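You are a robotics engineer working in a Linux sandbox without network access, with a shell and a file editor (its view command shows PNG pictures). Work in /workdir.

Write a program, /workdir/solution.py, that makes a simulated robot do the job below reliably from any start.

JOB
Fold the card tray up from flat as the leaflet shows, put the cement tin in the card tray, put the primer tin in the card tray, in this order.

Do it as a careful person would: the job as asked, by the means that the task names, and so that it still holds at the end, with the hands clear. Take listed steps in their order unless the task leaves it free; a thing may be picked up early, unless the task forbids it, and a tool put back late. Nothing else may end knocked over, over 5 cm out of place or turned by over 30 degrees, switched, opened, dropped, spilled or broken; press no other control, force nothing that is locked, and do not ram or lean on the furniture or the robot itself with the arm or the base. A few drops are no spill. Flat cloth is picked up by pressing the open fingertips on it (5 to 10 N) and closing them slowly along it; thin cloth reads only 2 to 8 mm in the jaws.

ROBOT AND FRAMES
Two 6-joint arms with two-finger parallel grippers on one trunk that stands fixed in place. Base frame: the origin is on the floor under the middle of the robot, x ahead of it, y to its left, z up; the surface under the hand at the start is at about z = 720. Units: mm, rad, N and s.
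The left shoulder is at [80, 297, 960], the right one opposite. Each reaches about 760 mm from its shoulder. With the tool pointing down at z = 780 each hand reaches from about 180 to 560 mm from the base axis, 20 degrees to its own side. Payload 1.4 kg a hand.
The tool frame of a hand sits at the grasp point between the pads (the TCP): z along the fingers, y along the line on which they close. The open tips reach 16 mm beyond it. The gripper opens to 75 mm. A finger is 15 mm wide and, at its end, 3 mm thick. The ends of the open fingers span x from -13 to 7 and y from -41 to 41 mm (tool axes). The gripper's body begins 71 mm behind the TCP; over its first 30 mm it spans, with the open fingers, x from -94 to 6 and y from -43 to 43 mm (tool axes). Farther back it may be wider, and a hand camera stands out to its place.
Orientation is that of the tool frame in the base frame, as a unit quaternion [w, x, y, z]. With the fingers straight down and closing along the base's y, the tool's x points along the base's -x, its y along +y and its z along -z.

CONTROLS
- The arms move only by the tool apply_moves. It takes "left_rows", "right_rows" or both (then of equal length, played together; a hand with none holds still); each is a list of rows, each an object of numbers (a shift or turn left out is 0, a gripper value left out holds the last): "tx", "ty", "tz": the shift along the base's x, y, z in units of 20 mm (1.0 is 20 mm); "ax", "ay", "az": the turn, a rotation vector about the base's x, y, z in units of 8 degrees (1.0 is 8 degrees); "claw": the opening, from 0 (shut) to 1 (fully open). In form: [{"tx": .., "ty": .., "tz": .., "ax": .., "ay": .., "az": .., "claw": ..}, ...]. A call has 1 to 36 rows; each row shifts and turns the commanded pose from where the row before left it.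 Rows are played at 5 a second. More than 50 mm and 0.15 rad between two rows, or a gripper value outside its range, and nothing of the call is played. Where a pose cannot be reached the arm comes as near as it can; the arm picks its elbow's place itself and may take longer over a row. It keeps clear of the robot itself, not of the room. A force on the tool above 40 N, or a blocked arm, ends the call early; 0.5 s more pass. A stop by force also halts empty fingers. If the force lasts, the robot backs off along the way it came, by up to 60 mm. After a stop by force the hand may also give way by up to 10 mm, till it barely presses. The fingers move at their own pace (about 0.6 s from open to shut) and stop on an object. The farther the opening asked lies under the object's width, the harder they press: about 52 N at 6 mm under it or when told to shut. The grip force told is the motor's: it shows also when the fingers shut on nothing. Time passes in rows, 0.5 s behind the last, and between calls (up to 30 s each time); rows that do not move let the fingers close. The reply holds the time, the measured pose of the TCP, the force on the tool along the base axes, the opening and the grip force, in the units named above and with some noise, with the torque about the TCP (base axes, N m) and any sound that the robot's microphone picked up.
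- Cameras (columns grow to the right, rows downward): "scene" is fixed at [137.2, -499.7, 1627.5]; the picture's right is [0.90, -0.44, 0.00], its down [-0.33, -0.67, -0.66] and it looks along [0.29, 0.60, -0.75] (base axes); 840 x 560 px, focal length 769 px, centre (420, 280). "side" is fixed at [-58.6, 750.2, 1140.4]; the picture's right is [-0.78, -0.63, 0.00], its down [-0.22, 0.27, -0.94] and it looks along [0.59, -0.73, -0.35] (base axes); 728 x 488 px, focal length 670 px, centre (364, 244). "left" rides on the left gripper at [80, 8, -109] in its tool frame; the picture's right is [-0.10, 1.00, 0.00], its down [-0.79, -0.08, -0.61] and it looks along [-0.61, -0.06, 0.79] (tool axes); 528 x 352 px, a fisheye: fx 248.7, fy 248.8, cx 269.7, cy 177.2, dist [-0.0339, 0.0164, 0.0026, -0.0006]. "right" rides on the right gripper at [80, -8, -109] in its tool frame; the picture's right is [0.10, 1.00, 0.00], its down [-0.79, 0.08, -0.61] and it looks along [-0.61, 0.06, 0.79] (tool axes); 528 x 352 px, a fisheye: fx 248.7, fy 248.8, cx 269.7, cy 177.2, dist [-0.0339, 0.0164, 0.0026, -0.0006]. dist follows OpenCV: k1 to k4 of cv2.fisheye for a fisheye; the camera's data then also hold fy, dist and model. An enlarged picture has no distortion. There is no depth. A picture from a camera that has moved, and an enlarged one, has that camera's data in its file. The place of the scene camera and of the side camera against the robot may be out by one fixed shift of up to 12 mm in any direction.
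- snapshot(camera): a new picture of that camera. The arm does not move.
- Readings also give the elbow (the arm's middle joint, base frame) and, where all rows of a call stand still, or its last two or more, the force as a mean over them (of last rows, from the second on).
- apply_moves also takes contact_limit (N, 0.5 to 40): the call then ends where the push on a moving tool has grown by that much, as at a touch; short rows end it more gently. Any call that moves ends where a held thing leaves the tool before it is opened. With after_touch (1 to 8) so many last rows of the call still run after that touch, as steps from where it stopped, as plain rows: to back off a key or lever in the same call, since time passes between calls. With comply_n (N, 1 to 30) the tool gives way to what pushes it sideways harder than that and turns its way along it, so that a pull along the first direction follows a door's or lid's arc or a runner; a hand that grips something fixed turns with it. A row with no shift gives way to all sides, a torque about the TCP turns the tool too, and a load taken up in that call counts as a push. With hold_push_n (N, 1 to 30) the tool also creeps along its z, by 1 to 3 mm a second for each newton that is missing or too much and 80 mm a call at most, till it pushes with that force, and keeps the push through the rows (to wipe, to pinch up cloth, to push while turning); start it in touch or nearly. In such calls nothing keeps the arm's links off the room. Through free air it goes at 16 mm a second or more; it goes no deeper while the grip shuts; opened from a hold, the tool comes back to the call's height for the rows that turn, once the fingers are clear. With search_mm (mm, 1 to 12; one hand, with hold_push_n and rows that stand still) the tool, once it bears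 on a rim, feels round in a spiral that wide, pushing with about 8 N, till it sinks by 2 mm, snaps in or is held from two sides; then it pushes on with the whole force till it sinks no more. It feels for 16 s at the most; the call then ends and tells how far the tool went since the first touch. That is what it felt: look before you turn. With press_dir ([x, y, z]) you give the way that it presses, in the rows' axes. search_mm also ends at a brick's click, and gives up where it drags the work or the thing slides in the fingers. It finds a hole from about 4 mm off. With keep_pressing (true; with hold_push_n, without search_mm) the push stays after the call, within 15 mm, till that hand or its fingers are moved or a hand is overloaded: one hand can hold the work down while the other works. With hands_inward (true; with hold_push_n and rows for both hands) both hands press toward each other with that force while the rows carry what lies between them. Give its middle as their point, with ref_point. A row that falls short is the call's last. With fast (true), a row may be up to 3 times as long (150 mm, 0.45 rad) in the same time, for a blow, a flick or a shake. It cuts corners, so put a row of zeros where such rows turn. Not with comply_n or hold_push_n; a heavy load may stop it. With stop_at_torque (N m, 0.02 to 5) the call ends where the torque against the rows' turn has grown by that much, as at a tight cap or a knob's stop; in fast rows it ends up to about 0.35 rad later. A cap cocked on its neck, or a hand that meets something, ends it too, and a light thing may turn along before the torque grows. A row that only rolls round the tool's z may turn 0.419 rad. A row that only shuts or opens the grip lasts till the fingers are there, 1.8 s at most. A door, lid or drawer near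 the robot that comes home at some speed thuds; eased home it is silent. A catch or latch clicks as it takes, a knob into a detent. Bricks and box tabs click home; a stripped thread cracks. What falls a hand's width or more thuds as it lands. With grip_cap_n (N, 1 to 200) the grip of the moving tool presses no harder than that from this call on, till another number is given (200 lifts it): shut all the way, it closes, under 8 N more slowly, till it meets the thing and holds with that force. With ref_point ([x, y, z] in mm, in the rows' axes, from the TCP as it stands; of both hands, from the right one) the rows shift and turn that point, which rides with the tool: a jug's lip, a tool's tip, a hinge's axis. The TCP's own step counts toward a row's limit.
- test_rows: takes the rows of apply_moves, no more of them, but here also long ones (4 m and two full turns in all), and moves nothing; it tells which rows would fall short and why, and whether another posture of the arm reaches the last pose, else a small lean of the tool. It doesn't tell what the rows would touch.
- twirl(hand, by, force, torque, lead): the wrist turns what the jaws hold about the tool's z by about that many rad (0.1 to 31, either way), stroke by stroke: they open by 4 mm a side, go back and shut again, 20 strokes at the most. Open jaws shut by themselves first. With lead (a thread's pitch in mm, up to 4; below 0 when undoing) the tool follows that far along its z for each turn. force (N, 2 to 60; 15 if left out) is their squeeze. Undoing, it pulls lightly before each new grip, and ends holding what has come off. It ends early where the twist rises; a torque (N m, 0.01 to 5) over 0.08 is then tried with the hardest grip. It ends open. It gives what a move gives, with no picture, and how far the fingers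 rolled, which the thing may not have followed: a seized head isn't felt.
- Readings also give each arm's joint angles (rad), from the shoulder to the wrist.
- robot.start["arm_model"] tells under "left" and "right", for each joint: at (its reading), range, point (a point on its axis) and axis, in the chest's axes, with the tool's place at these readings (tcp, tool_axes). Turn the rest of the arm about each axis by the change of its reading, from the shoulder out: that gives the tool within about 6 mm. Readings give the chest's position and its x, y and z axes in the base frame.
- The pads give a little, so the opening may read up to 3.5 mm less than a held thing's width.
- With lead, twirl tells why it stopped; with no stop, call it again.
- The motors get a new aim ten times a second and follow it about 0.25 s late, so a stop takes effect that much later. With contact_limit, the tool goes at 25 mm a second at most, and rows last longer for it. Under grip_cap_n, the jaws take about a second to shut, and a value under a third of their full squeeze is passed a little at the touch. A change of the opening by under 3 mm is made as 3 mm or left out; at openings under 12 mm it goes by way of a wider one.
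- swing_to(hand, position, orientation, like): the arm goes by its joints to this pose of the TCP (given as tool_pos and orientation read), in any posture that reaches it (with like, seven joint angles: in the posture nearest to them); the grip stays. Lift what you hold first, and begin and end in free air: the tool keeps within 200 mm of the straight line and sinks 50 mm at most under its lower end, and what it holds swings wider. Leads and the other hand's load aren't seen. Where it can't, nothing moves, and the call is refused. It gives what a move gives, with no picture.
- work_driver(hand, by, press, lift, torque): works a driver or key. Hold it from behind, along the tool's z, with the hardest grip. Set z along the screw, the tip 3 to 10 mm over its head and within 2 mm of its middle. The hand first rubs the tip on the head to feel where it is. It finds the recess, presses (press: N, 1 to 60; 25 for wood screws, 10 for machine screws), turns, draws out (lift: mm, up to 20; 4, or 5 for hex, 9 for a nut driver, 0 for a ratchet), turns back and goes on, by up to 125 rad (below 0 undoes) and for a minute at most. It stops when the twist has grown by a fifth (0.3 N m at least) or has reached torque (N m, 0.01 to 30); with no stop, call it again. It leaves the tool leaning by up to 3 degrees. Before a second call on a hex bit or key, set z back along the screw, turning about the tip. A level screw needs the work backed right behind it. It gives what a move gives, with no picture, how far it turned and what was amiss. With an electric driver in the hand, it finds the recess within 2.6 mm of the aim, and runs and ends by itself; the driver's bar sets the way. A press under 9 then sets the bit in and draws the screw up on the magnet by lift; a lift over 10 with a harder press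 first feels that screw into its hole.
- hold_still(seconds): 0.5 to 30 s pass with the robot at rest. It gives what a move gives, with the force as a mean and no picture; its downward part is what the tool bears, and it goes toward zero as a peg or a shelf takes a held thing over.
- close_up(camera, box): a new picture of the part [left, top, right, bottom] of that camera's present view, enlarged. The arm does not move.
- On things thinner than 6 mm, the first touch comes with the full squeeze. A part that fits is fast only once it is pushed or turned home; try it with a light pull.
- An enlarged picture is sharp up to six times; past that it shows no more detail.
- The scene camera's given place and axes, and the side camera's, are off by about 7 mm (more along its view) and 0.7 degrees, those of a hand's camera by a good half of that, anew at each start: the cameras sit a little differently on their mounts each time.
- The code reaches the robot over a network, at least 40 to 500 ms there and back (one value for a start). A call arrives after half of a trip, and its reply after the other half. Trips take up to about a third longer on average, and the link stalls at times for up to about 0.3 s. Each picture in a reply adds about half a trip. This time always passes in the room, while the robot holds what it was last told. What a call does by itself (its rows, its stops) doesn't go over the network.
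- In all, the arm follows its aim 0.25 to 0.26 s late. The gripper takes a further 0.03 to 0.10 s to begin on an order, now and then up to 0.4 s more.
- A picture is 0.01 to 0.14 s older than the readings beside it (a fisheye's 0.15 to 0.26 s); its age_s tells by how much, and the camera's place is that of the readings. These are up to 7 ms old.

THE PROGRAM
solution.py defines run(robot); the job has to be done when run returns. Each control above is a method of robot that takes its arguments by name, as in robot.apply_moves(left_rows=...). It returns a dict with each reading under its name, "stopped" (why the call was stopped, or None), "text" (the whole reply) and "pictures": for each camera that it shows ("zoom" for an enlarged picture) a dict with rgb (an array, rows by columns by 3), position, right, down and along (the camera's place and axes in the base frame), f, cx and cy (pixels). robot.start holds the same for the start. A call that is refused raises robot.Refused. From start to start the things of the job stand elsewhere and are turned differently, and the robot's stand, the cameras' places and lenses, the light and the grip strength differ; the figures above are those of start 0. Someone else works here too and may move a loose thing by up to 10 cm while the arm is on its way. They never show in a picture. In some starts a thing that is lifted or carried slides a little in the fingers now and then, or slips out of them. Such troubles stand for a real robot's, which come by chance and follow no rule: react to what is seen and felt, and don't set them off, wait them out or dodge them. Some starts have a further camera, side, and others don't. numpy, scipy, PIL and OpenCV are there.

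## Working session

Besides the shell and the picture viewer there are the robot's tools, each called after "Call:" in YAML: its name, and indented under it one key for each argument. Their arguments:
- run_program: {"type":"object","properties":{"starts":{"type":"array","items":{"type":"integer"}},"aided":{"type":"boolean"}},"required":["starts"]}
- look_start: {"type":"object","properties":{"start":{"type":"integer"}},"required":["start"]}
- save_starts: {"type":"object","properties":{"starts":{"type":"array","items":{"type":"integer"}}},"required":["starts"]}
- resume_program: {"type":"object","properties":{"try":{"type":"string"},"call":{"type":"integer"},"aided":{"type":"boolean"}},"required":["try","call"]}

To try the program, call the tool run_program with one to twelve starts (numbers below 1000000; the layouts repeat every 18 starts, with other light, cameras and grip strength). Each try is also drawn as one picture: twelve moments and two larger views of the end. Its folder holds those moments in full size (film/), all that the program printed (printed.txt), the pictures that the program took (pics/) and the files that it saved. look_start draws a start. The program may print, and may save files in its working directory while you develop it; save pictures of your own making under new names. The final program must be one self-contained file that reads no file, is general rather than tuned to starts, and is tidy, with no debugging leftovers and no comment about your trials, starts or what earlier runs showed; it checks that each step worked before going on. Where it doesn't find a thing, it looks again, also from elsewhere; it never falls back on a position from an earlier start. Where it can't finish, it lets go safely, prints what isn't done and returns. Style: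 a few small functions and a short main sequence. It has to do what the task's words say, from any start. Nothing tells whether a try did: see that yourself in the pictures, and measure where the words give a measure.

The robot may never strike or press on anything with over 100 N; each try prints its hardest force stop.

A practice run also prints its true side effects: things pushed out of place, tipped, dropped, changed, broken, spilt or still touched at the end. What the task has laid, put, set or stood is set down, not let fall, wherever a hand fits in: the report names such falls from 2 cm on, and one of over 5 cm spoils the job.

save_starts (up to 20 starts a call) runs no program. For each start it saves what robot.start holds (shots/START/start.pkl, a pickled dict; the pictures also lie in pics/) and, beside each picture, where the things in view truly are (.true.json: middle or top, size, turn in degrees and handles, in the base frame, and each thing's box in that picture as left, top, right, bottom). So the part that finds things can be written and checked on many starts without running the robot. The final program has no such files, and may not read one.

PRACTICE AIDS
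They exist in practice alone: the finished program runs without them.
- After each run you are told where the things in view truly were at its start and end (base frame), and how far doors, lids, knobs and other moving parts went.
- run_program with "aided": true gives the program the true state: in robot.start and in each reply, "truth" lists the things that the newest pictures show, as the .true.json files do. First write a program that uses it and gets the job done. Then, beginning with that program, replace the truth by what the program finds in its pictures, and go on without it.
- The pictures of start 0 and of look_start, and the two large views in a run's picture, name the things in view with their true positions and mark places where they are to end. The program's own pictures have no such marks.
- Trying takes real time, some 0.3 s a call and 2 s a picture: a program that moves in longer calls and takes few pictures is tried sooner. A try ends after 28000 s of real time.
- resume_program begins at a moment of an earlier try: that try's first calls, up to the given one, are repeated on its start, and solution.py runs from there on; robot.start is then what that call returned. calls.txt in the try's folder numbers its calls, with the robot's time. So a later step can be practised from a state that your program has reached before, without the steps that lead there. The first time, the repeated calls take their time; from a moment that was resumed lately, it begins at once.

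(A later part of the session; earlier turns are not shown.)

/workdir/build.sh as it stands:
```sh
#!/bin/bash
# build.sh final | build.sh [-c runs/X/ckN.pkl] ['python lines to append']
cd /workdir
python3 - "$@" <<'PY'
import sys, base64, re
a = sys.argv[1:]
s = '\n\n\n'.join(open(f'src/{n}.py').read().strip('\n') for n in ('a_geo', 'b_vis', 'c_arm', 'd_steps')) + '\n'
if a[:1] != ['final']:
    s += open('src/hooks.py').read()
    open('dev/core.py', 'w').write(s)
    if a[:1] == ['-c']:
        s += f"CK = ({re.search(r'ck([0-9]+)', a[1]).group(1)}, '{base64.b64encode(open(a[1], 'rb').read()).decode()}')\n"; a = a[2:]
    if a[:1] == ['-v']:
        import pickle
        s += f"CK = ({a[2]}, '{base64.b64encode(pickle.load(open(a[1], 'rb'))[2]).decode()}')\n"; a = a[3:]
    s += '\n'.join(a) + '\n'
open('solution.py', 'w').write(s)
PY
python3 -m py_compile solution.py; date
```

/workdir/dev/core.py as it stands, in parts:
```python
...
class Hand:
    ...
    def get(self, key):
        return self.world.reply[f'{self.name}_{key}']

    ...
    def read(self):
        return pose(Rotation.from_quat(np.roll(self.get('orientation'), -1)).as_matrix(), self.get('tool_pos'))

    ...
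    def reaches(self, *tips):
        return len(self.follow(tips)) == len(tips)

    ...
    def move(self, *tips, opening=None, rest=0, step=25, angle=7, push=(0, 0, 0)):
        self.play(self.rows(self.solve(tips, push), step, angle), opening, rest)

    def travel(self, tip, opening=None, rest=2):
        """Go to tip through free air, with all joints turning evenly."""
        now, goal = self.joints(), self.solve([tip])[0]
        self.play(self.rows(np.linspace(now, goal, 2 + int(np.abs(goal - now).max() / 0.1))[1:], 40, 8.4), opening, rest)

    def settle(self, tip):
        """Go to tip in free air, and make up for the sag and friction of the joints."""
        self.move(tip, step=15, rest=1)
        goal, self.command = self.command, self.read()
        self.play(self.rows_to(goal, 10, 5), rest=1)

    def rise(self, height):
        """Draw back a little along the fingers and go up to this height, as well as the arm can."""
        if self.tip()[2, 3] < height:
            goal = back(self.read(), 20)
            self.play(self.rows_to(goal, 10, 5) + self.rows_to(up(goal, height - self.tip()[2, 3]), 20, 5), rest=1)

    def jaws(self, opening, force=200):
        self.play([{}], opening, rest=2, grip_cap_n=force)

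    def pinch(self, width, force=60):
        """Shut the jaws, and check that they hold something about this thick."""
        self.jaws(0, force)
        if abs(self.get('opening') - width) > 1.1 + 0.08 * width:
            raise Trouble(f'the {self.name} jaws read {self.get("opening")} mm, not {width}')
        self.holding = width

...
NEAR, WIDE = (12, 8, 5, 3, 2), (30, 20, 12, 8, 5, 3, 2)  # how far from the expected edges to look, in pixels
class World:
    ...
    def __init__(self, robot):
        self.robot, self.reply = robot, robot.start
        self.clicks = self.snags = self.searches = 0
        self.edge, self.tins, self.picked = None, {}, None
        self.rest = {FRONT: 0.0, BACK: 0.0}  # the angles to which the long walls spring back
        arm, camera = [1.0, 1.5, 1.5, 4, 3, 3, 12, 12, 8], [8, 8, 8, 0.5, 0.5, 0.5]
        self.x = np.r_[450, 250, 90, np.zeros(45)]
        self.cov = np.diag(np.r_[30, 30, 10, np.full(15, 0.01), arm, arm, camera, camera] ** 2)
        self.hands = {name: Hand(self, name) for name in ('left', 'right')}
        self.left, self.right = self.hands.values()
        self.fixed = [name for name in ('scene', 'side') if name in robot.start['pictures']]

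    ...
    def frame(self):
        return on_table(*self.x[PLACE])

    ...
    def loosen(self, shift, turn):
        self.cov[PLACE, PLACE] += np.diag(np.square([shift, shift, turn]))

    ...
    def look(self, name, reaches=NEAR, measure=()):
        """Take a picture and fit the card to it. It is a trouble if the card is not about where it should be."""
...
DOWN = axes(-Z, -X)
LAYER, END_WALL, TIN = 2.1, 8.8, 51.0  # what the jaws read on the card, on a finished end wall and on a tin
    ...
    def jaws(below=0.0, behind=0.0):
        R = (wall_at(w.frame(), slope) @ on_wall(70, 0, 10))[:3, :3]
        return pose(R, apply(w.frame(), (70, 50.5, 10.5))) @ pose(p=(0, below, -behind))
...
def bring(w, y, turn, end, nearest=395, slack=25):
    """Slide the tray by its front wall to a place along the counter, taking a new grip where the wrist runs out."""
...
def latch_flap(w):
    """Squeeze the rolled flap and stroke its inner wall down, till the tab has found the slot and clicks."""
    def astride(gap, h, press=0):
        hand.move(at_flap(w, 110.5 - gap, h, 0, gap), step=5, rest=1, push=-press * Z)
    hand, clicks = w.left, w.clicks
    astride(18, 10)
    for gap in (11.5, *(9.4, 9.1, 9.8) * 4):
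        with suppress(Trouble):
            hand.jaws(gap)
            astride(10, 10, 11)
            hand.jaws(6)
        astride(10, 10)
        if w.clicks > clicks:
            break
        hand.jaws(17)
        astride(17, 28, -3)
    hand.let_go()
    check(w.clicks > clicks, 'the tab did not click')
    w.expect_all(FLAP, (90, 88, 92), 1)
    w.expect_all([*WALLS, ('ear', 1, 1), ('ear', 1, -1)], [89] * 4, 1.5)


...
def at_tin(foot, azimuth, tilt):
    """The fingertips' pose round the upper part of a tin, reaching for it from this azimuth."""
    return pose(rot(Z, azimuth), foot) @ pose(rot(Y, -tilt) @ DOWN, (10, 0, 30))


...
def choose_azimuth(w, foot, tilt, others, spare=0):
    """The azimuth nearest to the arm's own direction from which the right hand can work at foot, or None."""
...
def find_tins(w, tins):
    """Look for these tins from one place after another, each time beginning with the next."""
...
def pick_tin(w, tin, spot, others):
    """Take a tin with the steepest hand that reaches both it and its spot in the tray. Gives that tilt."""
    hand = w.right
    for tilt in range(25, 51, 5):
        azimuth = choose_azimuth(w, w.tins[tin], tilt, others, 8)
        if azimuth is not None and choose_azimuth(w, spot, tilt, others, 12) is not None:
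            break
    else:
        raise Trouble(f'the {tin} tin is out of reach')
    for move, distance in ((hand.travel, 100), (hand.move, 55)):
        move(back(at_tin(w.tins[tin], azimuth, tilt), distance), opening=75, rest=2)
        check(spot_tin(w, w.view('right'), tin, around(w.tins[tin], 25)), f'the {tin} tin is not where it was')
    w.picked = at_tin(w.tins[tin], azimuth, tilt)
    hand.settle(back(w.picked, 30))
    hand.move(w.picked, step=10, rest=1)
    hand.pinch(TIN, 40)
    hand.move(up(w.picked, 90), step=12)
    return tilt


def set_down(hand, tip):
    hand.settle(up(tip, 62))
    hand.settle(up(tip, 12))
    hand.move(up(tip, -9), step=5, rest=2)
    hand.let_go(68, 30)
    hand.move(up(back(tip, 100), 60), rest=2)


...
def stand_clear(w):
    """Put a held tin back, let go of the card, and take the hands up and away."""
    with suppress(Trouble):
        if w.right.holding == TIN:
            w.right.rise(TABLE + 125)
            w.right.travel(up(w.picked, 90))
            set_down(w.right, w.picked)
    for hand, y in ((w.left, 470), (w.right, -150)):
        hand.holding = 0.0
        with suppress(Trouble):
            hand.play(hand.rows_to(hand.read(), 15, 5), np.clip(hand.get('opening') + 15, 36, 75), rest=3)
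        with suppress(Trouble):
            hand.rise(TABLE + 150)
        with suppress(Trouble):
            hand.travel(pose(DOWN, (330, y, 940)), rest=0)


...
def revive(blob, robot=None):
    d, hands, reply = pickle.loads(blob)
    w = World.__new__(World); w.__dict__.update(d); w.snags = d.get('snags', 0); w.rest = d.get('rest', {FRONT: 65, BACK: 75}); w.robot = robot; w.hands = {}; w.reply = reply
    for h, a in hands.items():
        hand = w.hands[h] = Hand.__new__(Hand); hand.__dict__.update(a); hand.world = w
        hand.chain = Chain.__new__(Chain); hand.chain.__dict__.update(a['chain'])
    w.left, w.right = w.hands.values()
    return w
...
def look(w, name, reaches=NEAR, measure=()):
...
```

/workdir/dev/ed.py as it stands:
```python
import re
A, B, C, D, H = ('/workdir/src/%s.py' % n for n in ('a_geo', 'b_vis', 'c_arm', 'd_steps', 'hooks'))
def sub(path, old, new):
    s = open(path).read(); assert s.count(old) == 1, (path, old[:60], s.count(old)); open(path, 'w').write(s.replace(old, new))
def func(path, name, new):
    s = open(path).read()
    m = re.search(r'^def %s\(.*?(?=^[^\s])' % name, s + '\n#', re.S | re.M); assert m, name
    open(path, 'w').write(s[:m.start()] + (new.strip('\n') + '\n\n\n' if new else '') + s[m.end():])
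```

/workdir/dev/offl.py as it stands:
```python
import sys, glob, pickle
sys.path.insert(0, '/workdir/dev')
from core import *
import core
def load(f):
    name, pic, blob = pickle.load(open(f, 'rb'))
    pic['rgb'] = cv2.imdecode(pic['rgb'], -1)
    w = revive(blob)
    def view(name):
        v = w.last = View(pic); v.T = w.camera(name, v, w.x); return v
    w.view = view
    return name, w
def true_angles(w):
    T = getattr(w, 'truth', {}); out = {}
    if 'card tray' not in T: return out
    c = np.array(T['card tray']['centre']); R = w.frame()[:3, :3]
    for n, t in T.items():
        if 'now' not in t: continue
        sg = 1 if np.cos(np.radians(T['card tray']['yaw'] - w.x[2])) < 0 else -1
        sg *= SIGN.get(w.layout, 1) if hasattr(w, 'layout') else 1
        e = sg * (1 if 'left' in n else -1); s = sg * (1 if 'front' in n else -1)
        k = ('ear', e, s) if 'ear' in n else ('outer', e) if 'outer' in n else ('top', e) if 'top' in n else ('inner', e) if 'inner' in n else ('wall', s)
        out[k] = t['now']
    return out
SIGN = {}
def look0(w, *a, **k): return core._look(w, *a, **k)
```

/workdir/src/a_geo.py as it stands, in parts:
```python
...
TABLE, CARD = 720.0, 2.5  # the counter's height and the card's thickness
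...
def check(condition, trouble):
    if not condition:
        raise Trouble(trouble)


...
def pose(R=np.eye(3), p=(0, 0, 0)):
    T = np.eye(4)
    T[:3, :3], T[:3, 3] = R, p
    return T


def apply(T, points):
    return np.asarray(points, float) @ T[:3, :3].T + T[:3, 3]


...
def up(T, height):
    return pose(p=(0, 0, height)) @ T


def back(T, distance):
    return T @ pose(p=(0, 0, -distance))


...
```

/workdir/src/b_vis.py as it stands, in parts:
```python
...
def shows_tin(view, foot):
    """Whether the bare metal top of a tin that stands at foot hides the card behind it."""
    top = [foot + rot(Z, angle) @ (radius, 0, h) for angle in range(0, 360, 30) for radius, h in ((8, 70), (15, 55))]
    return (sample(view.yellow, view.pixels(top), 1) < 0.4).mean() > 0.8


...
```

```bash
cd /workdir && python3 - <<'EOF'
exec(open('dev/ed.py').read())
sub(D, """    for gap in (11.5, *(9.4, 9.1, 9.8) * 4):
        with suppress(Trouble):
            hand.jaws(gap)
""", """    for gap, force in [(11.5, 200), *[(9.2, 5), (9.4, 200), (9.0, 7), (9.8, 200)] * 3]:
        with suppress(Trouble):
            hand.jaws(gap, force)
""")
func(D, 'put_tin', '''
def stands_at(w, spot):
    """Look from the right whether a tin stands at this spot in the tray."""
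    w.right.travel(up(back(at_tin(spot, 45, 35), 100), 60), 68)
    return shows_tin(w.view('right'), spot)


def put_tin(w, tin, u, waiting):
    """Stand a tin in the tray, at u along its middle line."""
    def spot():
        return apply(w.frame(), (u, 0, CARD))
    bring(w, 188, 100, 1, nearest=345)
    w.left.travel(pose(DOWN, (330, 470, 920)), rest=0)
    if tin not in w.picked or not stands_at(w, spot()):
        find_tins(w, waiting)
        others = [foot for name, foot in w.tins.items() if name != tin]
        tilt = pick_tin(w, tin, spot(), others)
        azimuth = choose_azimuth(w, spot(), tilt, others)
        w.right.travel(up(at_tin(spot(), azimuth, tilt), 90))
        w.loosen(4, 2)
        w.look('right', WIDE)
        set_down(w.right, at_tin(spot(), azimuth, tilt))
        check(stands_at(w, spot()), f'the {tin} tin is not seen standing in the tray')
    w.tins[tin] = spot()
''')
sub(D, """    w.picked = at_tin(w.tins[tin], azimuth, tilt)
    hand.settle(back(w.picked, 30))
    hand.move(w.picked, step=10, rest=1)
    hand.pinch(TIN, 40)
    hand.move(up(w.picked, 90), step=12)
""", """    grip = at_tin(w.tins[tin], azimuth, tilt)
    hand.settle(back(grip, 30))
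    hand.move(grip, step=10, rest=1)
    hand.pinch(TIN, 40)
    w.picked[tin] = grip
    hand.move(up(grip, 90), step=12)
""")
sub(D, """            w.right.rise(TABLE + 125)
            w.right.travel(up(w.picked, 90))
            set_down(w.right, w.picked)
""", """            *_, grip = w.picked.values()
            w.right.rise(TABLE + 125)
            w.right.travel(up(grip, 90))
            set_down(w.right, grip)
""")
sub(C, "self.edge, self.tins, self.picked = None, {}, None", "self.edge, self.tins, self.picked = None, {}, {}")
sub(H, "w.snags = d.get(", "w.picked = w.picked if isinstance(w.picked, dict) else {}; w.snags = d.get(")
EOF
./build.sh 'WATCH=("close_first_end","close_second_end")'; cat > /tmp/t6.py <<'EOF'
exec(open('/workdir/dev/offl.py').read())
for d in sorted(glob.glob('/workdir/runs/065_*/ck9.pkl')):
    w = revive(open(d, 'rb').read()); r = []
    for u in (30, -52):
        spot = apply(w.frame(), (u, 0, CARD))
        r.append([int(w.right.reaches(pose(p=(k, k, 0)) @ up(back(at_tin(spot, 45, 35), 100), 60))) for k in (0, 30, 60)])
    print(d[-18:], w.x[:3], r)
EOF
python3 /tmp/t6.py
```

```text
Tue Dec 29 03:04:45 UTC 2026
65_start20/ck9.pkl [377.8 189.5 100.4] [[1, 1, 0], [1, 1, 1]]
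65_start21/ck9.pkl [418.1 195.6 101.1] [[1, 0, 0], [1, 1, 1]]
65_start24/ck9.pkl [354.9 188.7 101.3] [[1, 1, 0], [1, 1, 1]]
65_start25/ck9.pkl [370.6 189.7 100.3] [[1, 1, 0], [1, 1, 1]]
65_start28/ck9.pkl [354.6 190.4 102.3] [[1, 1, 0], [1, 1, 1]]
65_start29/ck9.pkl [371.2 193.3 100.6] [[1, 1, 0], [1, 1, 1]]
65_start30/ck9.pkl [372.  186.9 100.9] [[1, 1, 0], [1, 1, 1]]
```

Call:
run_program:
  starts: [33,31,35,36,37,40,41]
  aided: true

```text
start 33: the program ran to its end; ended at 842 s after 480 calls; force stops 0; side effects: none; picture: runs/066_start33/film.png
truly, at the start (base frame, mm): card tray middle [382.0, 384.0, 721.0], turned 106.0 degrees; cement tin middle [346.0, -28.0, 764.0], turned -100.0 degrees; card tray inside top [378.0, 383.0, 723.0], turned 106.0 degrees; primer tin middle [445.0, -45.0, 764.0], turned -100.0 degrees; blue t-shirt middle [463.0, -356.0, 765.0], its own corners (two of the hem, then the upper outer ends) [[563.0, -400.0, 722.0], [530.0, -381.0, 721.0], [560.0, -316.0, 750.0], [560.0, -331.0, 724.0]], the middle of its top edge [405.0, -334.0, 798.0], 12% lying open; card tray back wall middle [309.0, 363.0, 721.0], turned to -0.0 degrees (shut 90.0, open 0.0); card tray right back ear middle [276.0, 486.0, 721.0], turned to 0.0 degrees (shut 90.0, open 0.0); card tray right outer wall middle [346.0, 511.0, 721.0], turned to 0.0 degrees (shut 90.0, open 0.0); card tray right wall top middle [339.0, 538.0, 721.0], turned to -0.0 degrees (shut 90.0, open 0.0); card tray front wall middle [455.0, 404.0, 721.0], turned to -0.0 degrees (shut 90.0, open 0.0); card tray right front ear middle [419.0, 526.0, 721.0], turned to 0.0 degrees (shut 90.0, open 0.0); card tray right inner wall middle [332.0, 563.0,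 721.0], turned to -0.0 degrees (shut 90.0, open 0.0); card tray left back ear middle [344.0, 242.0, 721.0], turned to 0.0 degrees (shut 90.0, open 0.0); card tray left outer wall middle [417.0, 256.0, 721.0], turned to 0.0 degrees (shut 90.0, open 0.0); card tray left wall top middle [424.0, 230.0, 721.0], turned to -0.0 degrees (shut 90.0, open 0.0); card tray left front ear middle [487.0, 281.0, 721.0], turned to 0.0 degrees (shut 90.0, open 0.0)
truly, at the end (base frame, mm): card tray middle [347.0, 199.0, 721.0], turned 101.0 degrees; cement tin middle [340.0, 231.0, 758.0], turned -81.0 degrees; card tray inside top [343.0, 198.0, 723.0], turned 101.0 degrees; primer tin middle [356.0, 145.0, 758.0], turned -76.0 degrees; card tray right wall top middle [326.0, 302.0, 769.0], turned to 93.1 degrees (shut 90.0, open 0.0); tin board middle [395.0, -36.0, 724.0], turned -100.0 degrees; card tray right outer wall middle [325.0, 305.0, 746.0], turned to 89.4 degrees (shut 90.0, open 0.0); card tray right front ear middle [355.0, 308.0, 744.0], turned to 89.4 degrees (shut 90.0, open 0.0); card tray right inner wall middle [327.0, 298.0, 746.0], turned to 86.1 degrees (shut 90.0, open 0.0); card tray left wall top middle [368.0, 96.0, 769.0], turned to 92.6 degrees (shut 90.0, open 0.0); card tray left back ear middle [339.0, 90.0, 744.0], turned to 89.4 degrees (shut 90.0, open 0.0); card tray left outer wall middle [368.0, 92.0, 746.0], turned to 89.4 degrees (shut 90.0, open 0.0); card tray left inner wall middle [367.0, 99.0, 746.0], turned to 86.6 degrees (shut 90.0, open 0.0); blue t-shirt middle [463.0, -356.0, 765.0], its own corners (two of the hem, then the upper outer ends) [[563.0, -400.0, 722.0], [530.0, -381.0, 721.0], [560.0, -316.0, 750.0], [560.0,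 -331.0, 724.0]], the middle of its top edge [405.0, -334.0, 798.0], 12% lying open; card tray left front ear middle [397.0, 102.0, 744.0], turned to 89.4 degrees (shut 90.0, open 0.0); card tray front wall middle [398.0, 209.0, 746.0], turned to 89.8 degrees (shut 90.0, open 0.0)
truly, parts that move: card tray back wall turns from 90 (shut) to 0 (open) degrees: -0 at the start, -0 to 139.2 on the way, 89.3 at the end; card tray right back ear turns from 90 (shut) to 0 (open) degrees: 0 at the start, -6.3 to 153.2 on the way, 89.4 at the end; card tray right outer wall turns from 90 (shut) to 0 (open) degrees: 0 at the start, 0 to 90.6 on the way, 89.4 at the end; card tray right wall top turns from 90 (shut) to 0 (open) degrees: -0 at the start, -0 to 99.6 on the way, 93.1 at the end; card tray front wall turns from 90 (shut) to 0 (open) degrees: -0 at the start, -0 to 125.8 on the way, 89.8 at the end; card tray right front ear turns from 90 (shut) to 0 (open) degrees: 0 at the start, 0 to 153 on the way, 89.4 at the end; card tray right inner wall turns from 90 (shut) to 0 (open) degrees: -0 at the start, -0 to 98.7 on the way, 86.1 at the end; card tray left back ear turns from 90 (shut) to 0 (open) degrees: 0 at the start, -3.7 to 154.9 on the way, 89.4 at the end

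start 31: the program ran to its end; ended at 718 s after 563 calls; force stops 0; side effects: none; picture: runs/066_start31/film.png
truly, at the start (base frame, mm): card tray middle [442.0, 273.0, 721.0], turned -95.0 degrees; cement tin middle [483.0, -54.0, 764.0], turned -116.0 degrees; card tray inside top [446.0, 273.0, 723.0], turned -95.0 degrees; primer tin middle [573.0, -97.0, 764.0], turned -116.0 degrees; blue t-shirt middle [463.0, -406.0, 765.0], its own corners (two of the hem, then the upper outer ends) [[563.0, -450.0, 722.0], [530.0, -431.0, 721.0], [560.0, -366.0, 750.0], [560.0, -381.0, 724.0]], the middle of its top edge [405.0, -384.0, 798.0], 12% lying open; card tray front wall middle [367.0, 279.0, 721.0], turned to -0.0 degrees (shut 90.0, open 0.0); card tray right front ear middle [358.0, 152.0, 721.0], turned to 0.0 degrees (shut 90.0, open 0.0); card tray right outer wall middle [432.0, 141.0, 721.0], turned to 0.0 degrees (shut 90.0, open 0.0); card tray left front ear middle [378.0, 406.0, 721.0], turned to 0.0 degrees (shut 90.0, open 0.0); card tray right wall top middle [429.0, 114.0, 721.0], turned to -0.0 degrees (shut 90.0, open 0.0); card tray right inner wall middle [427.0, 87.0, 721.0], turned to -0.0 degrees (shut 90.0, open 0.0); card tray back wall middle [517.0, 267.0, 721.0], turned to -0.0 degrees (shut 90.0, open 0.0); card tray left outer wall middle [452.0, 405.0, 721.0], turned to 0.0 degrees (shut 90.0, open 0.0); card tray right back ear middle [506.0, 141.0, 721.0], turned to 0.0 degrees (shut 90.0, open 0.0); card tray left wall top middle [455.0, 433.0, 721.0], turned to -0.0 degrees (shut 90.0, open 0.0); card tray left inner wall middle [457.0, 459.0, 721.0], turned to -0.0 degrees (shut 90.0, open 0.0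)
truly, at the end (base frame, mm): card tray middle [354.0, 189.0, 721.0], turned -80.0 degrees; cement tin middle [348.0, 214.0, 758.0], turned -89.0 degrees; card tray inside top [357.0, 189.0, 723.0], turned -80.0 degrees; primer tin middle [363.0, 133.0, 758.0], turned -80.0 degrees; card tray left wall top middle [335.0, 292.0, 769.0], turned to 91.7 degrees (shut 90.0, open 0.0); card tray left outer wall middle [335.0, 296.0, 746.0], turned to 89.4 degrees (shut 90.0, open 0.0); card tray left back ear middle [365.0, 297.0, 744.0], turned to 89.4 degrees (shut 90.0, open 0.0); card tray left inner wall middle [336.0, 288.0, 746.0], turned to 87.5 degrees (shut 90.0, open 0.0); card tray left front ear middle [306.0, 287.0, 744.0], turned to 89.4 degrees (shut 90.0, open 0.0); card tray right wall top middle [372.0, 85.0, 769.0], turned to 91.5 degrees (shut 90.0, open 0.0); card tray right front ear middle [342.0, 80.0, 744.0], turned to 89.4 degrees (shut 90.0, open 0.0); tin board middle [528.0, -75.0, 724.0], turned -116.0 degrees; card tray right outer wall middle [372.0, 82.0, 746.0], turned to 89.4 degrees (shut 90.0, open 0.0); card tray right inner wall middle [371.0, 89.0, 746.0], turned to 87.7 degrees (shut 90.0, open 0.0); card tray right back ear middle [401.0, 90.0, 744.0], turned to 89.4 degrees (shut 90.0, open 0.0); card tray back wall middle [405.0, 197.0, 746.0], turned to 89.4 degrees (shut 90.0, open 0.0)
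truly, parts that move: card tray front wall turns from 90 (shut) to 0 (open) degrees: -0 at the start, -0 to 139.2 on the way, 89.3 at the end; card tray right front ear turns from 90 (shut) to 0 (open) degrees: 0 at the start, -3.6 to 153.8 on the way, 89.4 at the end; card tray right outer wall turns from 90 (shut) to 0 (open) degrees: 0 at the start, -1.1 to 90.7 on the way, 89.4 at the end; card tray left front ear turns from 90 (shut) to 0 (open) degrees: 0 at the start, -6.4 to 154.8 on the way, 89.4 at the end; card tray right wall top turns from 90 (shut) to 0 (open) degrees: -0 at the start, -0 to 99.5 on the way, 91.5 at the end; card tray right inner wall turns from 90 (shut) to 0 (open) degrees: -0 at the start, -0 to 111.6 on the way, 87.7 at the end; card tray back wall turns from 90 (shut) to 0 (open) degrees: -0 at the start, -0 to 125.7 on the way, 89.4 at the end; card tray left outer wall turns from 90 (shut) to 0 (open) degrees: 0 at the start, -0.1 to 90.6 on the way, 89.4 at the end

start 35: the program ran to its end; ended at 844 s after 525 calls; force stops 0; side effects: none; picture: runs/066_start35/film.png
truly, at the start (base frame, mm): card tray middle [421.0, 262.0, 721.0], turned -91.0 degrees; cement tin middle [475.0, -132.0, 764.0], turned 69.0 degrees; card tray inside top [425.0, 262.0, 723.0], turned -91.0 degrees; primer tin middle [382.0, -96.0, 764.0], turned 69.0 degrees; blue t-shirt middle [463.0, -406.0, 765.0], its own corners (two of the hem, then the upper outer ends) [[563.0, -450.0, 722.0], [530.0, -431.0, 721.0], [560.0, -366.0, 750.0], [560.0, -381.0, 724.0]], the middle of its top edge [405.0, -384.0, 798.0], 12% lying open; card tray front wall middle [345.0, 263.0, 721.0], turned to -0.0 degrees (shut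 90.0, open 0.0); card tray right front ear middle [345.0, 136.0, 721.0], turned to 0.0 degrees (shut 90.0, open 0.0); card tray left front ear middle [349.0, 390.0, 721.0], turned to 0.0 degrees (shut 90.0, open 0.0); card tray right outer wall middle [419.0, 129.0, 721.0], turned to 0.0 degrees (shut 90.0, open 0.0); card tray left outer wall middle [423.0, 394.0, 721.0], turned to 0.0 degrees (shut 90.0, open 0.0); card tray right wall top middle [418.0, 102.0, 721.0], turned to -0.0 degrees (shut 90.0, open 0.0); card tray back wall middle [497.0, 260.0, 721.0], turned to -0.0 degrees (shut 90.0, open 0.0); card tray left wall top middle [424.0, 421.0, 721.0], turned to -0.0 degrees (shut 90.0, open 0.0); card tray right inner wall middle [418.0, 75.0, 721.0], turned to -0.0 degrees (shut 90.0, open 0.0); card tray left inner wall middle [424.0, 448.0, 721.0], turned to -0.0 degrees (shut 90.0, open 0.0); card tray right back ear middle [493.0, 133.0, 721.0], turned to 0.0 degrees (shut 90.0, open 0.0)
truly, at the end (base frame, mm): card tray middle [352.0, 191.0, 721.0], turned -78.0 degrees; cement tin middle [346.0, 219.0, 758.0], turned 109.0 degrees; card tray inside top [356.0, 192.0, 723.0], turned -78.0 degrees; primer tin middle [364.0, 139.0, 758.0], turned 91.0 degrees; card tray left wall top middle [330.0, 294.0, 769.0], turned to 92.4 degrees (shut 90.0, open 0.0); tin board middle [429.0, -114.0, 724.0], turned 69.0 degrees; card tray left outer wall middle [330.0, 297.0, 746.0], turned to 89.4 degrees (shut 90.0, open 0.0); card tray left back ear middle [359.0, 300.0, 744.0], turned to 89.4 degrees (shut 90.0, open 0.0); card tray left inner wall middle [331.0, 290.0, 746.0], turned to 86.7 degrees (shut 90.0, open 0.0); card tray left front ear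 middle [301.0, 288.0, 744.0], turned to 89.4 degrees (shut 90.0, open 0.0); card tray right wall top middle [373.0, 88.0, 769.0], turned to 91.1 degrees (shut 90.0, open 0.0); card tray right front ear middle [344.0, 82.0, 744.0], turned to 89.4 degrees (shut 90.0, open 0.0); card tray right outer wall middle [374.0, 84.0, 746.0], turned to 89.4 degrees (shut 90.0, open 0.0); card tray right inner wall middle [372.0, 91.0, 746.0], turned to 88.0 degrees (shut 90.0, open 0.0); card tray right back ear middle [402.0, 94.0, 744.0], turned to 89.4 degrees (shut 90.0, open 0.0); card tray back wall middle [402.0, 201.0, 746.0], turned to 89.4 degrees (shut 90.0, open 0.0)
truly, parts that move: card tray front wall turns from 90 (shut) to 0 (open) degrees: -0 at the start, -0 to 139.4 on the way, 89.7 at the end; card tray right front ear turns from 90 (shut) to 0 (open) degrees: 0 at the start, -4.1 to 151.2 on the way, 89.4 at the end; card tray left front ear turns from 90 (shut) to 0 (open) degrees: 0 at the start, -6.8 to 154.3 on the way, 89.4 at the end; card tray right outer wall turns from 90 (shut) to 0 (open) degrees: 0 at the start, -1.3 to 90.7 on the way, 89.4 at the end; card tray left outer wall turns from 90 (shut) to 0 (open) degrees: 0 at the start, -0.6 to 90.6 on the way, 89.4 at the end; card tray right wall top turns from 90 (shut) to 0 (open) degrees: -0 at the start, -0 to 99.4 on the way, 91.1 at the end; card tray back wall turns from 90 (shut) to 0 (open) degrees: -0 at the start, -0 to 125.1 on the way, 89.4 at the end; card tray left wall top turns from 90 (shut) to 0 (open) degrees: -0 at the start, -0 to 99.7 on the way, 92.4 at the end

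start 36: the program ran to its end; ended at 91 s after 66 calls; force stops 0; side effects: none; picture: runs/066_start36/film.png
truly, at the start (base frame, mm): card tray middle [538.0, 239.0, 721.0], turned -98.0 degrees; cement tin middle [449.0, -167.0, 764.0], turned 1.0 degrees; card tray inside top [542.0, 238.0, 723.0], turned -98.0 degrees; primer tin middle [446.0, -67.0, 764.0], turned 1.0 degrees; blue t-shirt middle [564.0, -406.0, 765.0], its own corners (two of the hem, then the upper outer ends) [[663.0, -450.0, 722.0], [630.0, -431.0, 721.0], [660.0, -366.0, 750.0], [661.0, -381.0, 724.0]], the middle of its top edge [505.0, -384.0, 798.0], 12% lying open; card tray left front ear middle [483.0, 375.0, 721.0], turned to 0.0 degrees (shut 90.0, open 0.0); card tray left inner wall middle [565.0, 423.0, 721.0], turned to -0.0 degrees (shut 90.0, open 0.0); card tray left wall top middle [561.0, 397.0, 721.0], turned to -0.0 degrees (shut 90.0, open 0.0); card tray left outer wall middle [557.0, 370.0, 721.0], turned to 0.0 degrees (shut 90.0, open 0.0); tin board middle [447.0, -117.0, 724.0], turned 1.0 degrees; card tray front wall middle [463.0, 249.0, 721.0], turned to -0.0 degrees (shut 90.0, open 0.0)
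truly, at the end (base frame, mm): card tray middle [112.0, 602.0, 1.0], turned -74.0 degrees; cement tin middle [449.0, -167.0, 764.0], turned 1.0 degrees; card tray inside top [108.0, 601.0, 0.0], turned -74.0 degrees; primer tin middle [446.0, -67.0, 764.0], turned 1.0 degrees; tin board middle [447.0, -117.0, 724.0], turned 1.0 degrees; blue t-shirt middle [564.0, -406.0, 765.0], its own corners (two of the hem, then the upper outer ends) [[663.0, -450.0, 722.0], [630.0, -431.0, 721.0], [660.0, -366.0, 750.0], [661.0, -381.0, 724.0]], the middle of its top edge [505.0, -384.0, 798.0], 12% lying open
truly, parts that move: card tray left front ear turns from 90 (shut) to 0 (open) degrees: 0 at the start, -2.7 to 0 on the way, -2.7 at the end; card tray left inner wall turns from 90 (shut) to 0 (open) degrees: -0 at the start, -0 to -0 on the way, 0 at the end; card tray left wall top turns from 90 (shut) to 0 (open) degrees: -0 at the start, -0 to -0 on the way, 0 at the end; card tray left outer wall turns from 90 (shut) to 0 (open) degrees: 0 at the start, 0 to 0 on the way, -0 at the end; card tray front wall turns from 90 (shut) to 0 (open) degrees: -0 at the start, -2.6 to -0 on the way, -2.6 at the end; card tray right front ear turns from 90 (shut) to 0 (open) degrees: 0 at the start, 0 to 0.7 on the way, 0.7 at the end; card tray right outer wall turns from 90 (shut) to 0 (open) degrees: 0 at the start, 0 to 0 on the way, -0 at the end; card tray right wall top turns from 90 (shut) to 0 (open) degrees: -0 at the start, -0 to -0 on the way, 0 at the end
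fold_first_wall: the card is not where it was
fold_first_wall: the card is not where it was
fold_first_wall: the card is not where it was
fold_first_wall: the card is not where it was
fold_first_wall: the card is not where it was
fold_first_wall FAILED call 66 91s

start 37: the program ran to its end; ended at 764 s after 540 calls; force stops 0; side effects: none; picture: runs/066_start37/film.png
truly, at the start (base frame, mm): card tray middle [427.0, 320.0, 721.0], turned -101.0 degrees; cement tin middle [460.0, -123.0, 764.0], turned 63.0 degrees; card tray inside top [431.0, 319.0, 723.0], turned -101.0 degrees; primer tin middle [371.0, -77.0, 764.0], turned 63.0 degrees; blue t-shirt middle [513.0, -406.0, 765.0], its own corners (two of the hem, then the upper outer ends) [[613.0, -450.0, 722.0], [580.0, -431.0, 721.0], [610.0, -366.0, 750.0], [610.0, -381.0, 724.0]], the middle of its top edge [455.0, -384.0, 798.0], 12% lying open; card tray right front ear middle [330.0, 210.0, 721.0], turned to 0.0 degrees (shut 90.0, open 0.0); card tray front wall middle [353.0, 335.0, 721.0], turned to -0.0 degrees (shut 90.0, open 0.0); card tray right outer wall middle [402.0, 190.0, 721.0], turned to 0.0 degrees (shut 90.0, open 0.0); card tray right wall top middle [396.0, 163.0, 721.0], turned to -0.0 degrees (shut 90.0, open 0.0); card tray right inner wall middle [391.0, 137.0, 721.0], turned to -0.0 degrees (shut 90.0, open 0.0); card tray right back ear middle [475.0, 181.0, 721.0], turned to 0.0 degrees (shut 90.0, open 0.0); card tray left front ear middle [379.0, 459.0, 721.0], turned to 0.0 degrees (shut 90.0, open 0.0); card tray back wall middle [501.0, 306.0, 721.0], turned to -0.0 degrees (shut 90.0, open 0.0); tin board middle [415.0, -100.0,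 724.0], turned 63.0 degrees; card tray left outer wall middle [453.0, 450.0, 721.0], turned to 0.0 degrees (shut 90.0, open 0.0); card tray left wall top middle [458.0, 477.0, 721.0], turned to -0.0 degrees (shut 90.0, open 0.0)
truly, at the end (base frame, mm): card tray middle [369.0, 185.0, 721.0], turned -80.0 degrees; cement tin middle [363.0, 209.0, 758.0], turned 99.0 degrees; card tray inside top [373.0, 186.0, 723.0], turned -80.0 degrees; primer tin middle [376.0, 131.0, 758.0], turned 80.0 degrees; tin board middle [415.0, -100.0, 724.0], turned 63.0 degrees; card tray left wall top middle [351.0, 289.0, 769.0], turned to 91.8 degrees (shut 90.0, open 0.0); card tray left outer wall middle [350.0, 292.0, 746.0], turned to 89.4 degrees (shut 90.0, open 0.0); card tray left back ear middle [380.0, 294.0, 744.0], turned to 89.4 degrees (shut 90.0, open 0.0); card tray left inner wall middle [352.0, 285.0, 746.0], turned to 87.4 degrees (shut 90.0, open 0.0); card tray left front ear middle [322.0, 284.0, 744.0], turned to 89.4 degrees (shut 90.0, open 0.0); card tray right wall top middle [387.0, 81.0, 769.0], turned to 90.7 degrees (shut 90.0, open 0.0); card tray right front ear middle [358.0, 76.0, 744.0], turned to 89.4 degrees (shut 90.0, open 0.0); card tray right outer wall middle [388.0, 78.0, 746.0], turned to 89.4 degrees (shut 90.0, open 0.0); card tray right inner wall middle [386.0, 85.0, 746.0], turned to 88.4 degrees (shut 90.0, open 0.0); card tray right back ear middle [416.0, 87.0, 744.0], turned to 89.4 degrees (shut 90.0, open 0.0); card tray back wall middle [420.0, 194.0, 746.0], turned to 89.3 degrees (shut 90.0, open 0.0)
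truly, parts that move: card tray right front ear turns from 90 (shut) to 0 (open) degrees: 0 at the start, -4 to 154.2 on the way, 89.4 at the end; card tray front wall turns from 90 (shut) to 0 (open) degrees: -0 at the start, -0 to 139.3 on the way, 89.3 at the end; card tray right outer wall turns from 90 (shut) to 0 (open) degrees: 0 at the start, -2.1 to 90.7 on the way, 89.4 at the end; card tray right wall top turns from 90 (shut) to 0 (open) degrees: -0 at the start, -0 to 99.3 on the way, 90.7 at the end; card tray right inner wall turns from 90 (shut) to 0 (open) degrees: -0 at the start, -0 to 110.9 on the way, 88.4 at the end; card tray right back ear turns from 90 (shut) to 0 (open) degrees: 0 at the start, -1 to 152.4 on the way, 89.4 at the end; card tray left front ear turns from 90 (shut) to 0 (open) degrees: 0 at the start, -8.2 to 153.8 on the way, 89.4 at the end; card tray back wall turns from 90 (shut) to 0 (open) degrees: -0 at the start, -0 to 127.4 on the way, 89.3 at the end

start 40: the program ran to its end; ended at 834 s after 623 calls; force stops 0; side effects: none; picture: runs/066_start40/film.png
truly, at the start (base frame, mm): card tray middle [406.0, 227.0, 721.0], turned -74.0 degrees; cement tin middle [454.0, -227.0, 764.0], turned -49.0 degrees; card tray inside top [410.0, 228.0, 723.0], turned -74.0 degrees; primer tin middle [530.0, -161.0, 764.0], turned -49.0 degrees; card tray front wall middle [334.0, 206.0, 721.0], turned to -0.0 degrees (shut 90.0, open 0.0); card tray right front ear middle [371.0, 84.0, 721.0], turned to 0.0 degrees (shut 90.0, open 0.0); card tray right outer wall middle [444.0, 100.0, 721.0], turned to 0.0 degrees (shut 90.0, open 0.0); card tray left front ear middle [299.0, 328.0, 721.0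], turned to 0.0 degrees (shut 90.0, open 0.0); card tray back wall middle [479.0, 248.0, 721.0], turned to -0.0 degrees (shut 90.0, open 0.0); card tray right wall top middle [451.0, 74.0, 721.0], turned to -0.0 degrees (shut 90.0, open 0.0); card tray left outer wall middle [369.0, 354.0, 721.0], turned to 0.0 degrees (shut 90.0, open 0.0); card tray right back ear middle [513.0, 126.0, 721.0], turned to 0.0 degrees (shut 90.0, open 0.0); card tray right inner wall middle [459.0, 48.0, 721.0], turned to -0.0 degrees (shut 90.0, open 0.0); card tray left wall top middle [361.0, 380.0, 721.0], turned to -0.0 degrees (shut 90.0, open 0.0); card tray left back ear middle [442.0, 370.0, 721.0], turned to 0.0 degrees (shut 90.0, open 0.0); card tray left inner wall middle [354.0, 406.0, 721.0], turned to -0.0 degrees (shut 90.0, open 0.0)
truly, at the end (base frame, mm): card tray middle [349.0, 196.0, 721.0], turned -82.0 degrees; cement tin middle [342.0, 220.0, 758.0], turned 1.0 degrees; card tray inside top [353.0, 197.0, 723.0], turned -82.0 degrees; primer tin middle [352.0, 142.0, 758.0], turned -10.0 degrees; card tray left wall top middle [334.0, 300.0, 769.0], turned to 92.6 degrees (shut 90.0, open 0.0); card tray left outer wall middle [334.0, 304.0, 746.0], turned to 89.4 degrees (shut 90.0, open 0.0); card tray left back ear middle [363.0, 304.0, 744.0], turned to 89.4 degrees (shut 90.0, open 0.0); card tray left inner wall middle [335.0, 297.0, 746.0], turned to 86.6 degrees (shut 90.0, open 0.0); card tray left front ear middle [305.0, 296.0, 744.0], turned to 89.4 degrees (shut 90.0, open 0.0); tin board middle [492.0, -194.0, 724.0], turned -49.0 degrees; card tray right wall top middle [364.0, 92.0, 769.0], turned to 91.6 degrees (shut 90.0, open 0.0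); card tray right outer wall middle [364.0, 89.0, 746.0], turned to 89.4 degrees (shut 90.0, open 0.0); card tray right inner wall middle [363.0, 96.0, 746.0], turned to 87.5 degrees (shut 90.0, open 0.0); card tray right back ear middle [393.0, 96.0, 744.0], turned to 89.4 degrees (shut 90.0, open 0.0); card tray back wall middle [400.0, 203.0, 746.0], turned to 89.4 degrees (shut 90.0, open 0.0); card tray front wall middle [298.0, 189.0, 746.0], turned to 89.7 degrees (shut 90.0, open 0.0)
truly, parts that move: card tray front wall turns from 90 (shut) to 0 (open) degrees: -0 at the start, -0 to 139.4 on the way, 89.7 at the end; card tray right front ear turns from 90 (shut) to 0 (open) degrees: 0 at the start, -4 to 153.6 on the way, 89.4 at the end; card tray right outer wall turns from 90 (shut) to 0 (open) degrees: 0 at the start, -1.4 to 100.2 on the way, 89.4 at the end; card tray left front ear turns from 90 (shut) to 0 (open) degrees: 0 at the start, -7 to 154.6 on the way, 89.4 at the end; card tray back wall turns from 90 (shut) to 0 (open) degrees: -0 at the start, -0 to 126.4 on the way, 89.4 at the end; card tray right wall top turns from 90 (shut) to 0 (open) degrees: -0 at the start, -0 to 99.6 on the way, 91.6 at the end; card tray left outer wall turns from 90 (shut) to 0 (open) degrees: 0 at the start, -0.1 to 90.6 on the way, 89.4 at the end; card tray right back ear turns from 90 (shut) to 0 (open) degrees: 0 at the start, -0.7 to 150.4 on the way, 89.4 at the end
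close_first_end: the left hand cannot reach [486. 381. 775.]

start 41: the program ran to its end; ended at 899 s after 549 calls; force stops 0; side effects: none; picture: runs/066_start41/film.png
truly, at the start (base frame, mm): card tray middle [393.0, 189.0, 721.0], turned -105.0 degrees; cement tin middle [367.0, -176.0, 764.0], turned -51.0 degrees; card tray inside top [397.0, 188.0, 723.0], turned -105.0 degrees; primer tin middle [444.0, -112.0, 764.0], turned -51.0 degrees; card tray back wall middle [466.0, 170.0, 721.0], turned to -0.0 degrees (shut 90.0, open 0.0); card tray front wall middle [320.0, 209.0, 721.0], turned to -0.0 degrees (shut 90.0, open 0.0); card tray left outer wall middle [427.0, 317.0, 721.0], turned to 0.0 degrees (shut 90.0, open 0.0); card tray left back ear middle [498.0, 293.0, 721.0], turned to 0.0 degrees (shut 90.0, open 0.0); card tray left front ear middle [354.0, 331.0, 721.0], turned to 0.0 degrees (shut 90.0, open 0.0); card tray right outer wall middle [359.0, 61.0, 721.0], turned to 0.0 degrees (shut 90.0, open 0.0); card tray left wall top middle [434.0, 344.0, 721.0], turned to -0.0 degrees (shut 90.0, open 0.0); leaflet middle [631.0, 225.0, 853.0], turned -92.0 degrees; card tray right back ear middle [432.0, 47.0, 721.0], turned to 0.0 degrees (shut 90.0, open 0.0); card tray right front ear middle [289.0, 86.0, 721.0], turned to 0.0 degrees (shut 90.0, open 0.0); blue t-shirt middle [463.0, -406.0, 765.0], its own corners (two of the hem, then the upper outer ends) [[563.0, -450.0, 722.0], [530.0, -431.0, 721.0], [560.0, -366.0, 750.0], [560.0, -381.0, 724.0]], the middle of its top edge [405.0, -384.0, 798.0], 12% lying open; card tray right wall top middle [352.0, 35.0, 721.0], turned to -0.0 degrees (shut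 90.0, open 0.0)
truly, at the end (base frame, mm): card tray middle [348.0, 189.0, 721.0], turned -79.0 degrees; cement tin middle [342.0, 218.0, 758.0], turned -11.0 degrees; card tray inside top [352.0, 190.0, 723.0], turned -79.0 degrees; primer tin middle [358.0, 136.0, 758.0], turned -22.0 degrees; tin board middle [406.0, -144.0, 724.0], turned -51.0 degrees; card tray left wall top middle [327.0, 292.0, 769.0], turned to 92.6 degrees (shut 90.0, open 0.0); card tray left outer wall middle [326.0, 296.0, 746.0], turned to 89.4 degrees (shut 90.0, open 0.0); card tray left back ear middle [356.0, 298.0, 744.0], turned to 89.4 degrees (shut 90.0, open 0.0); card tray left inner wall middle [328.0, 289.0, 746.0], turned to 86.6 degrees (shut 90.0, open 0.0); card tray left front ear middle [298.0, 286.0, 744.0], turned to 89.4 degrees (shut 90.0, open 0.0); card tray right wall top middle [368.0, 86.0, 769.0], turned to 91.3 degrees (shut 90.0, open 0.0); card tray right front ear middle [339.0, 80.0, 744.0], turned to 89.4 degrees (shut 90.0, open 0.0); card tray right outer wall middle [369.0, 83.0, 746.0], turned to 89.4 degrees (shut 90.0, open 0.0); card tray right inner wall middle [368.0, 90.0, 746.0], turned to 87.8 degrees (shut 90.0, open 0.0); card tray right back ear middle [397.0, 92.0, 744.0], turned to 89.4 degrees (shut 90.0, open 0.0); card tray back wall middle [398.0, 199.0, 746.0], turned to 89.6 degrees (shut 90.0, open 0.0)
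truly, parts that move: card tray back wall turns from 90 (shut) to 0 (open) degrees: -0 at the start, -0 to 125.8 on the way, 89.6 at the end; card tray front wall turns from 90 (shut) to 0 (open) degrees: -0 at the start, -0 to 138.8 on the way, 89.3 at the end; card tray left outer wall turns from 90 (shut) to 0 (open) degrees: 0 at the start, -0.1 to 90.6 on the way, 89.4 at the end; card tray left back ear turns from 90 (shut) to 0 (open) degrees: 0 at the start, -0.1 to 154.4 on the way, 89.4 at the end; card tray left front ear turns from 90 (shut) to 0 (open) degrees: 0 at the start, -5.6 to 141.6 on the way, 89.4 at the end; card tray right outer wall turns from 90 (shut) to 0 (open) degrees: 0 at the start, -1 to 90.7 on the way, 89.4 at the end; card tray left wall top turns from 90 (shut) to 0 (open) degrees: -0 at the start, -0 to 99.6 on the way, 92.6 at the end; card tray right back ear turns from 90 (shut) to 0 (open) degrees: 0 at the start, 0 to 153.8 on the way, 89.4 at the end
```

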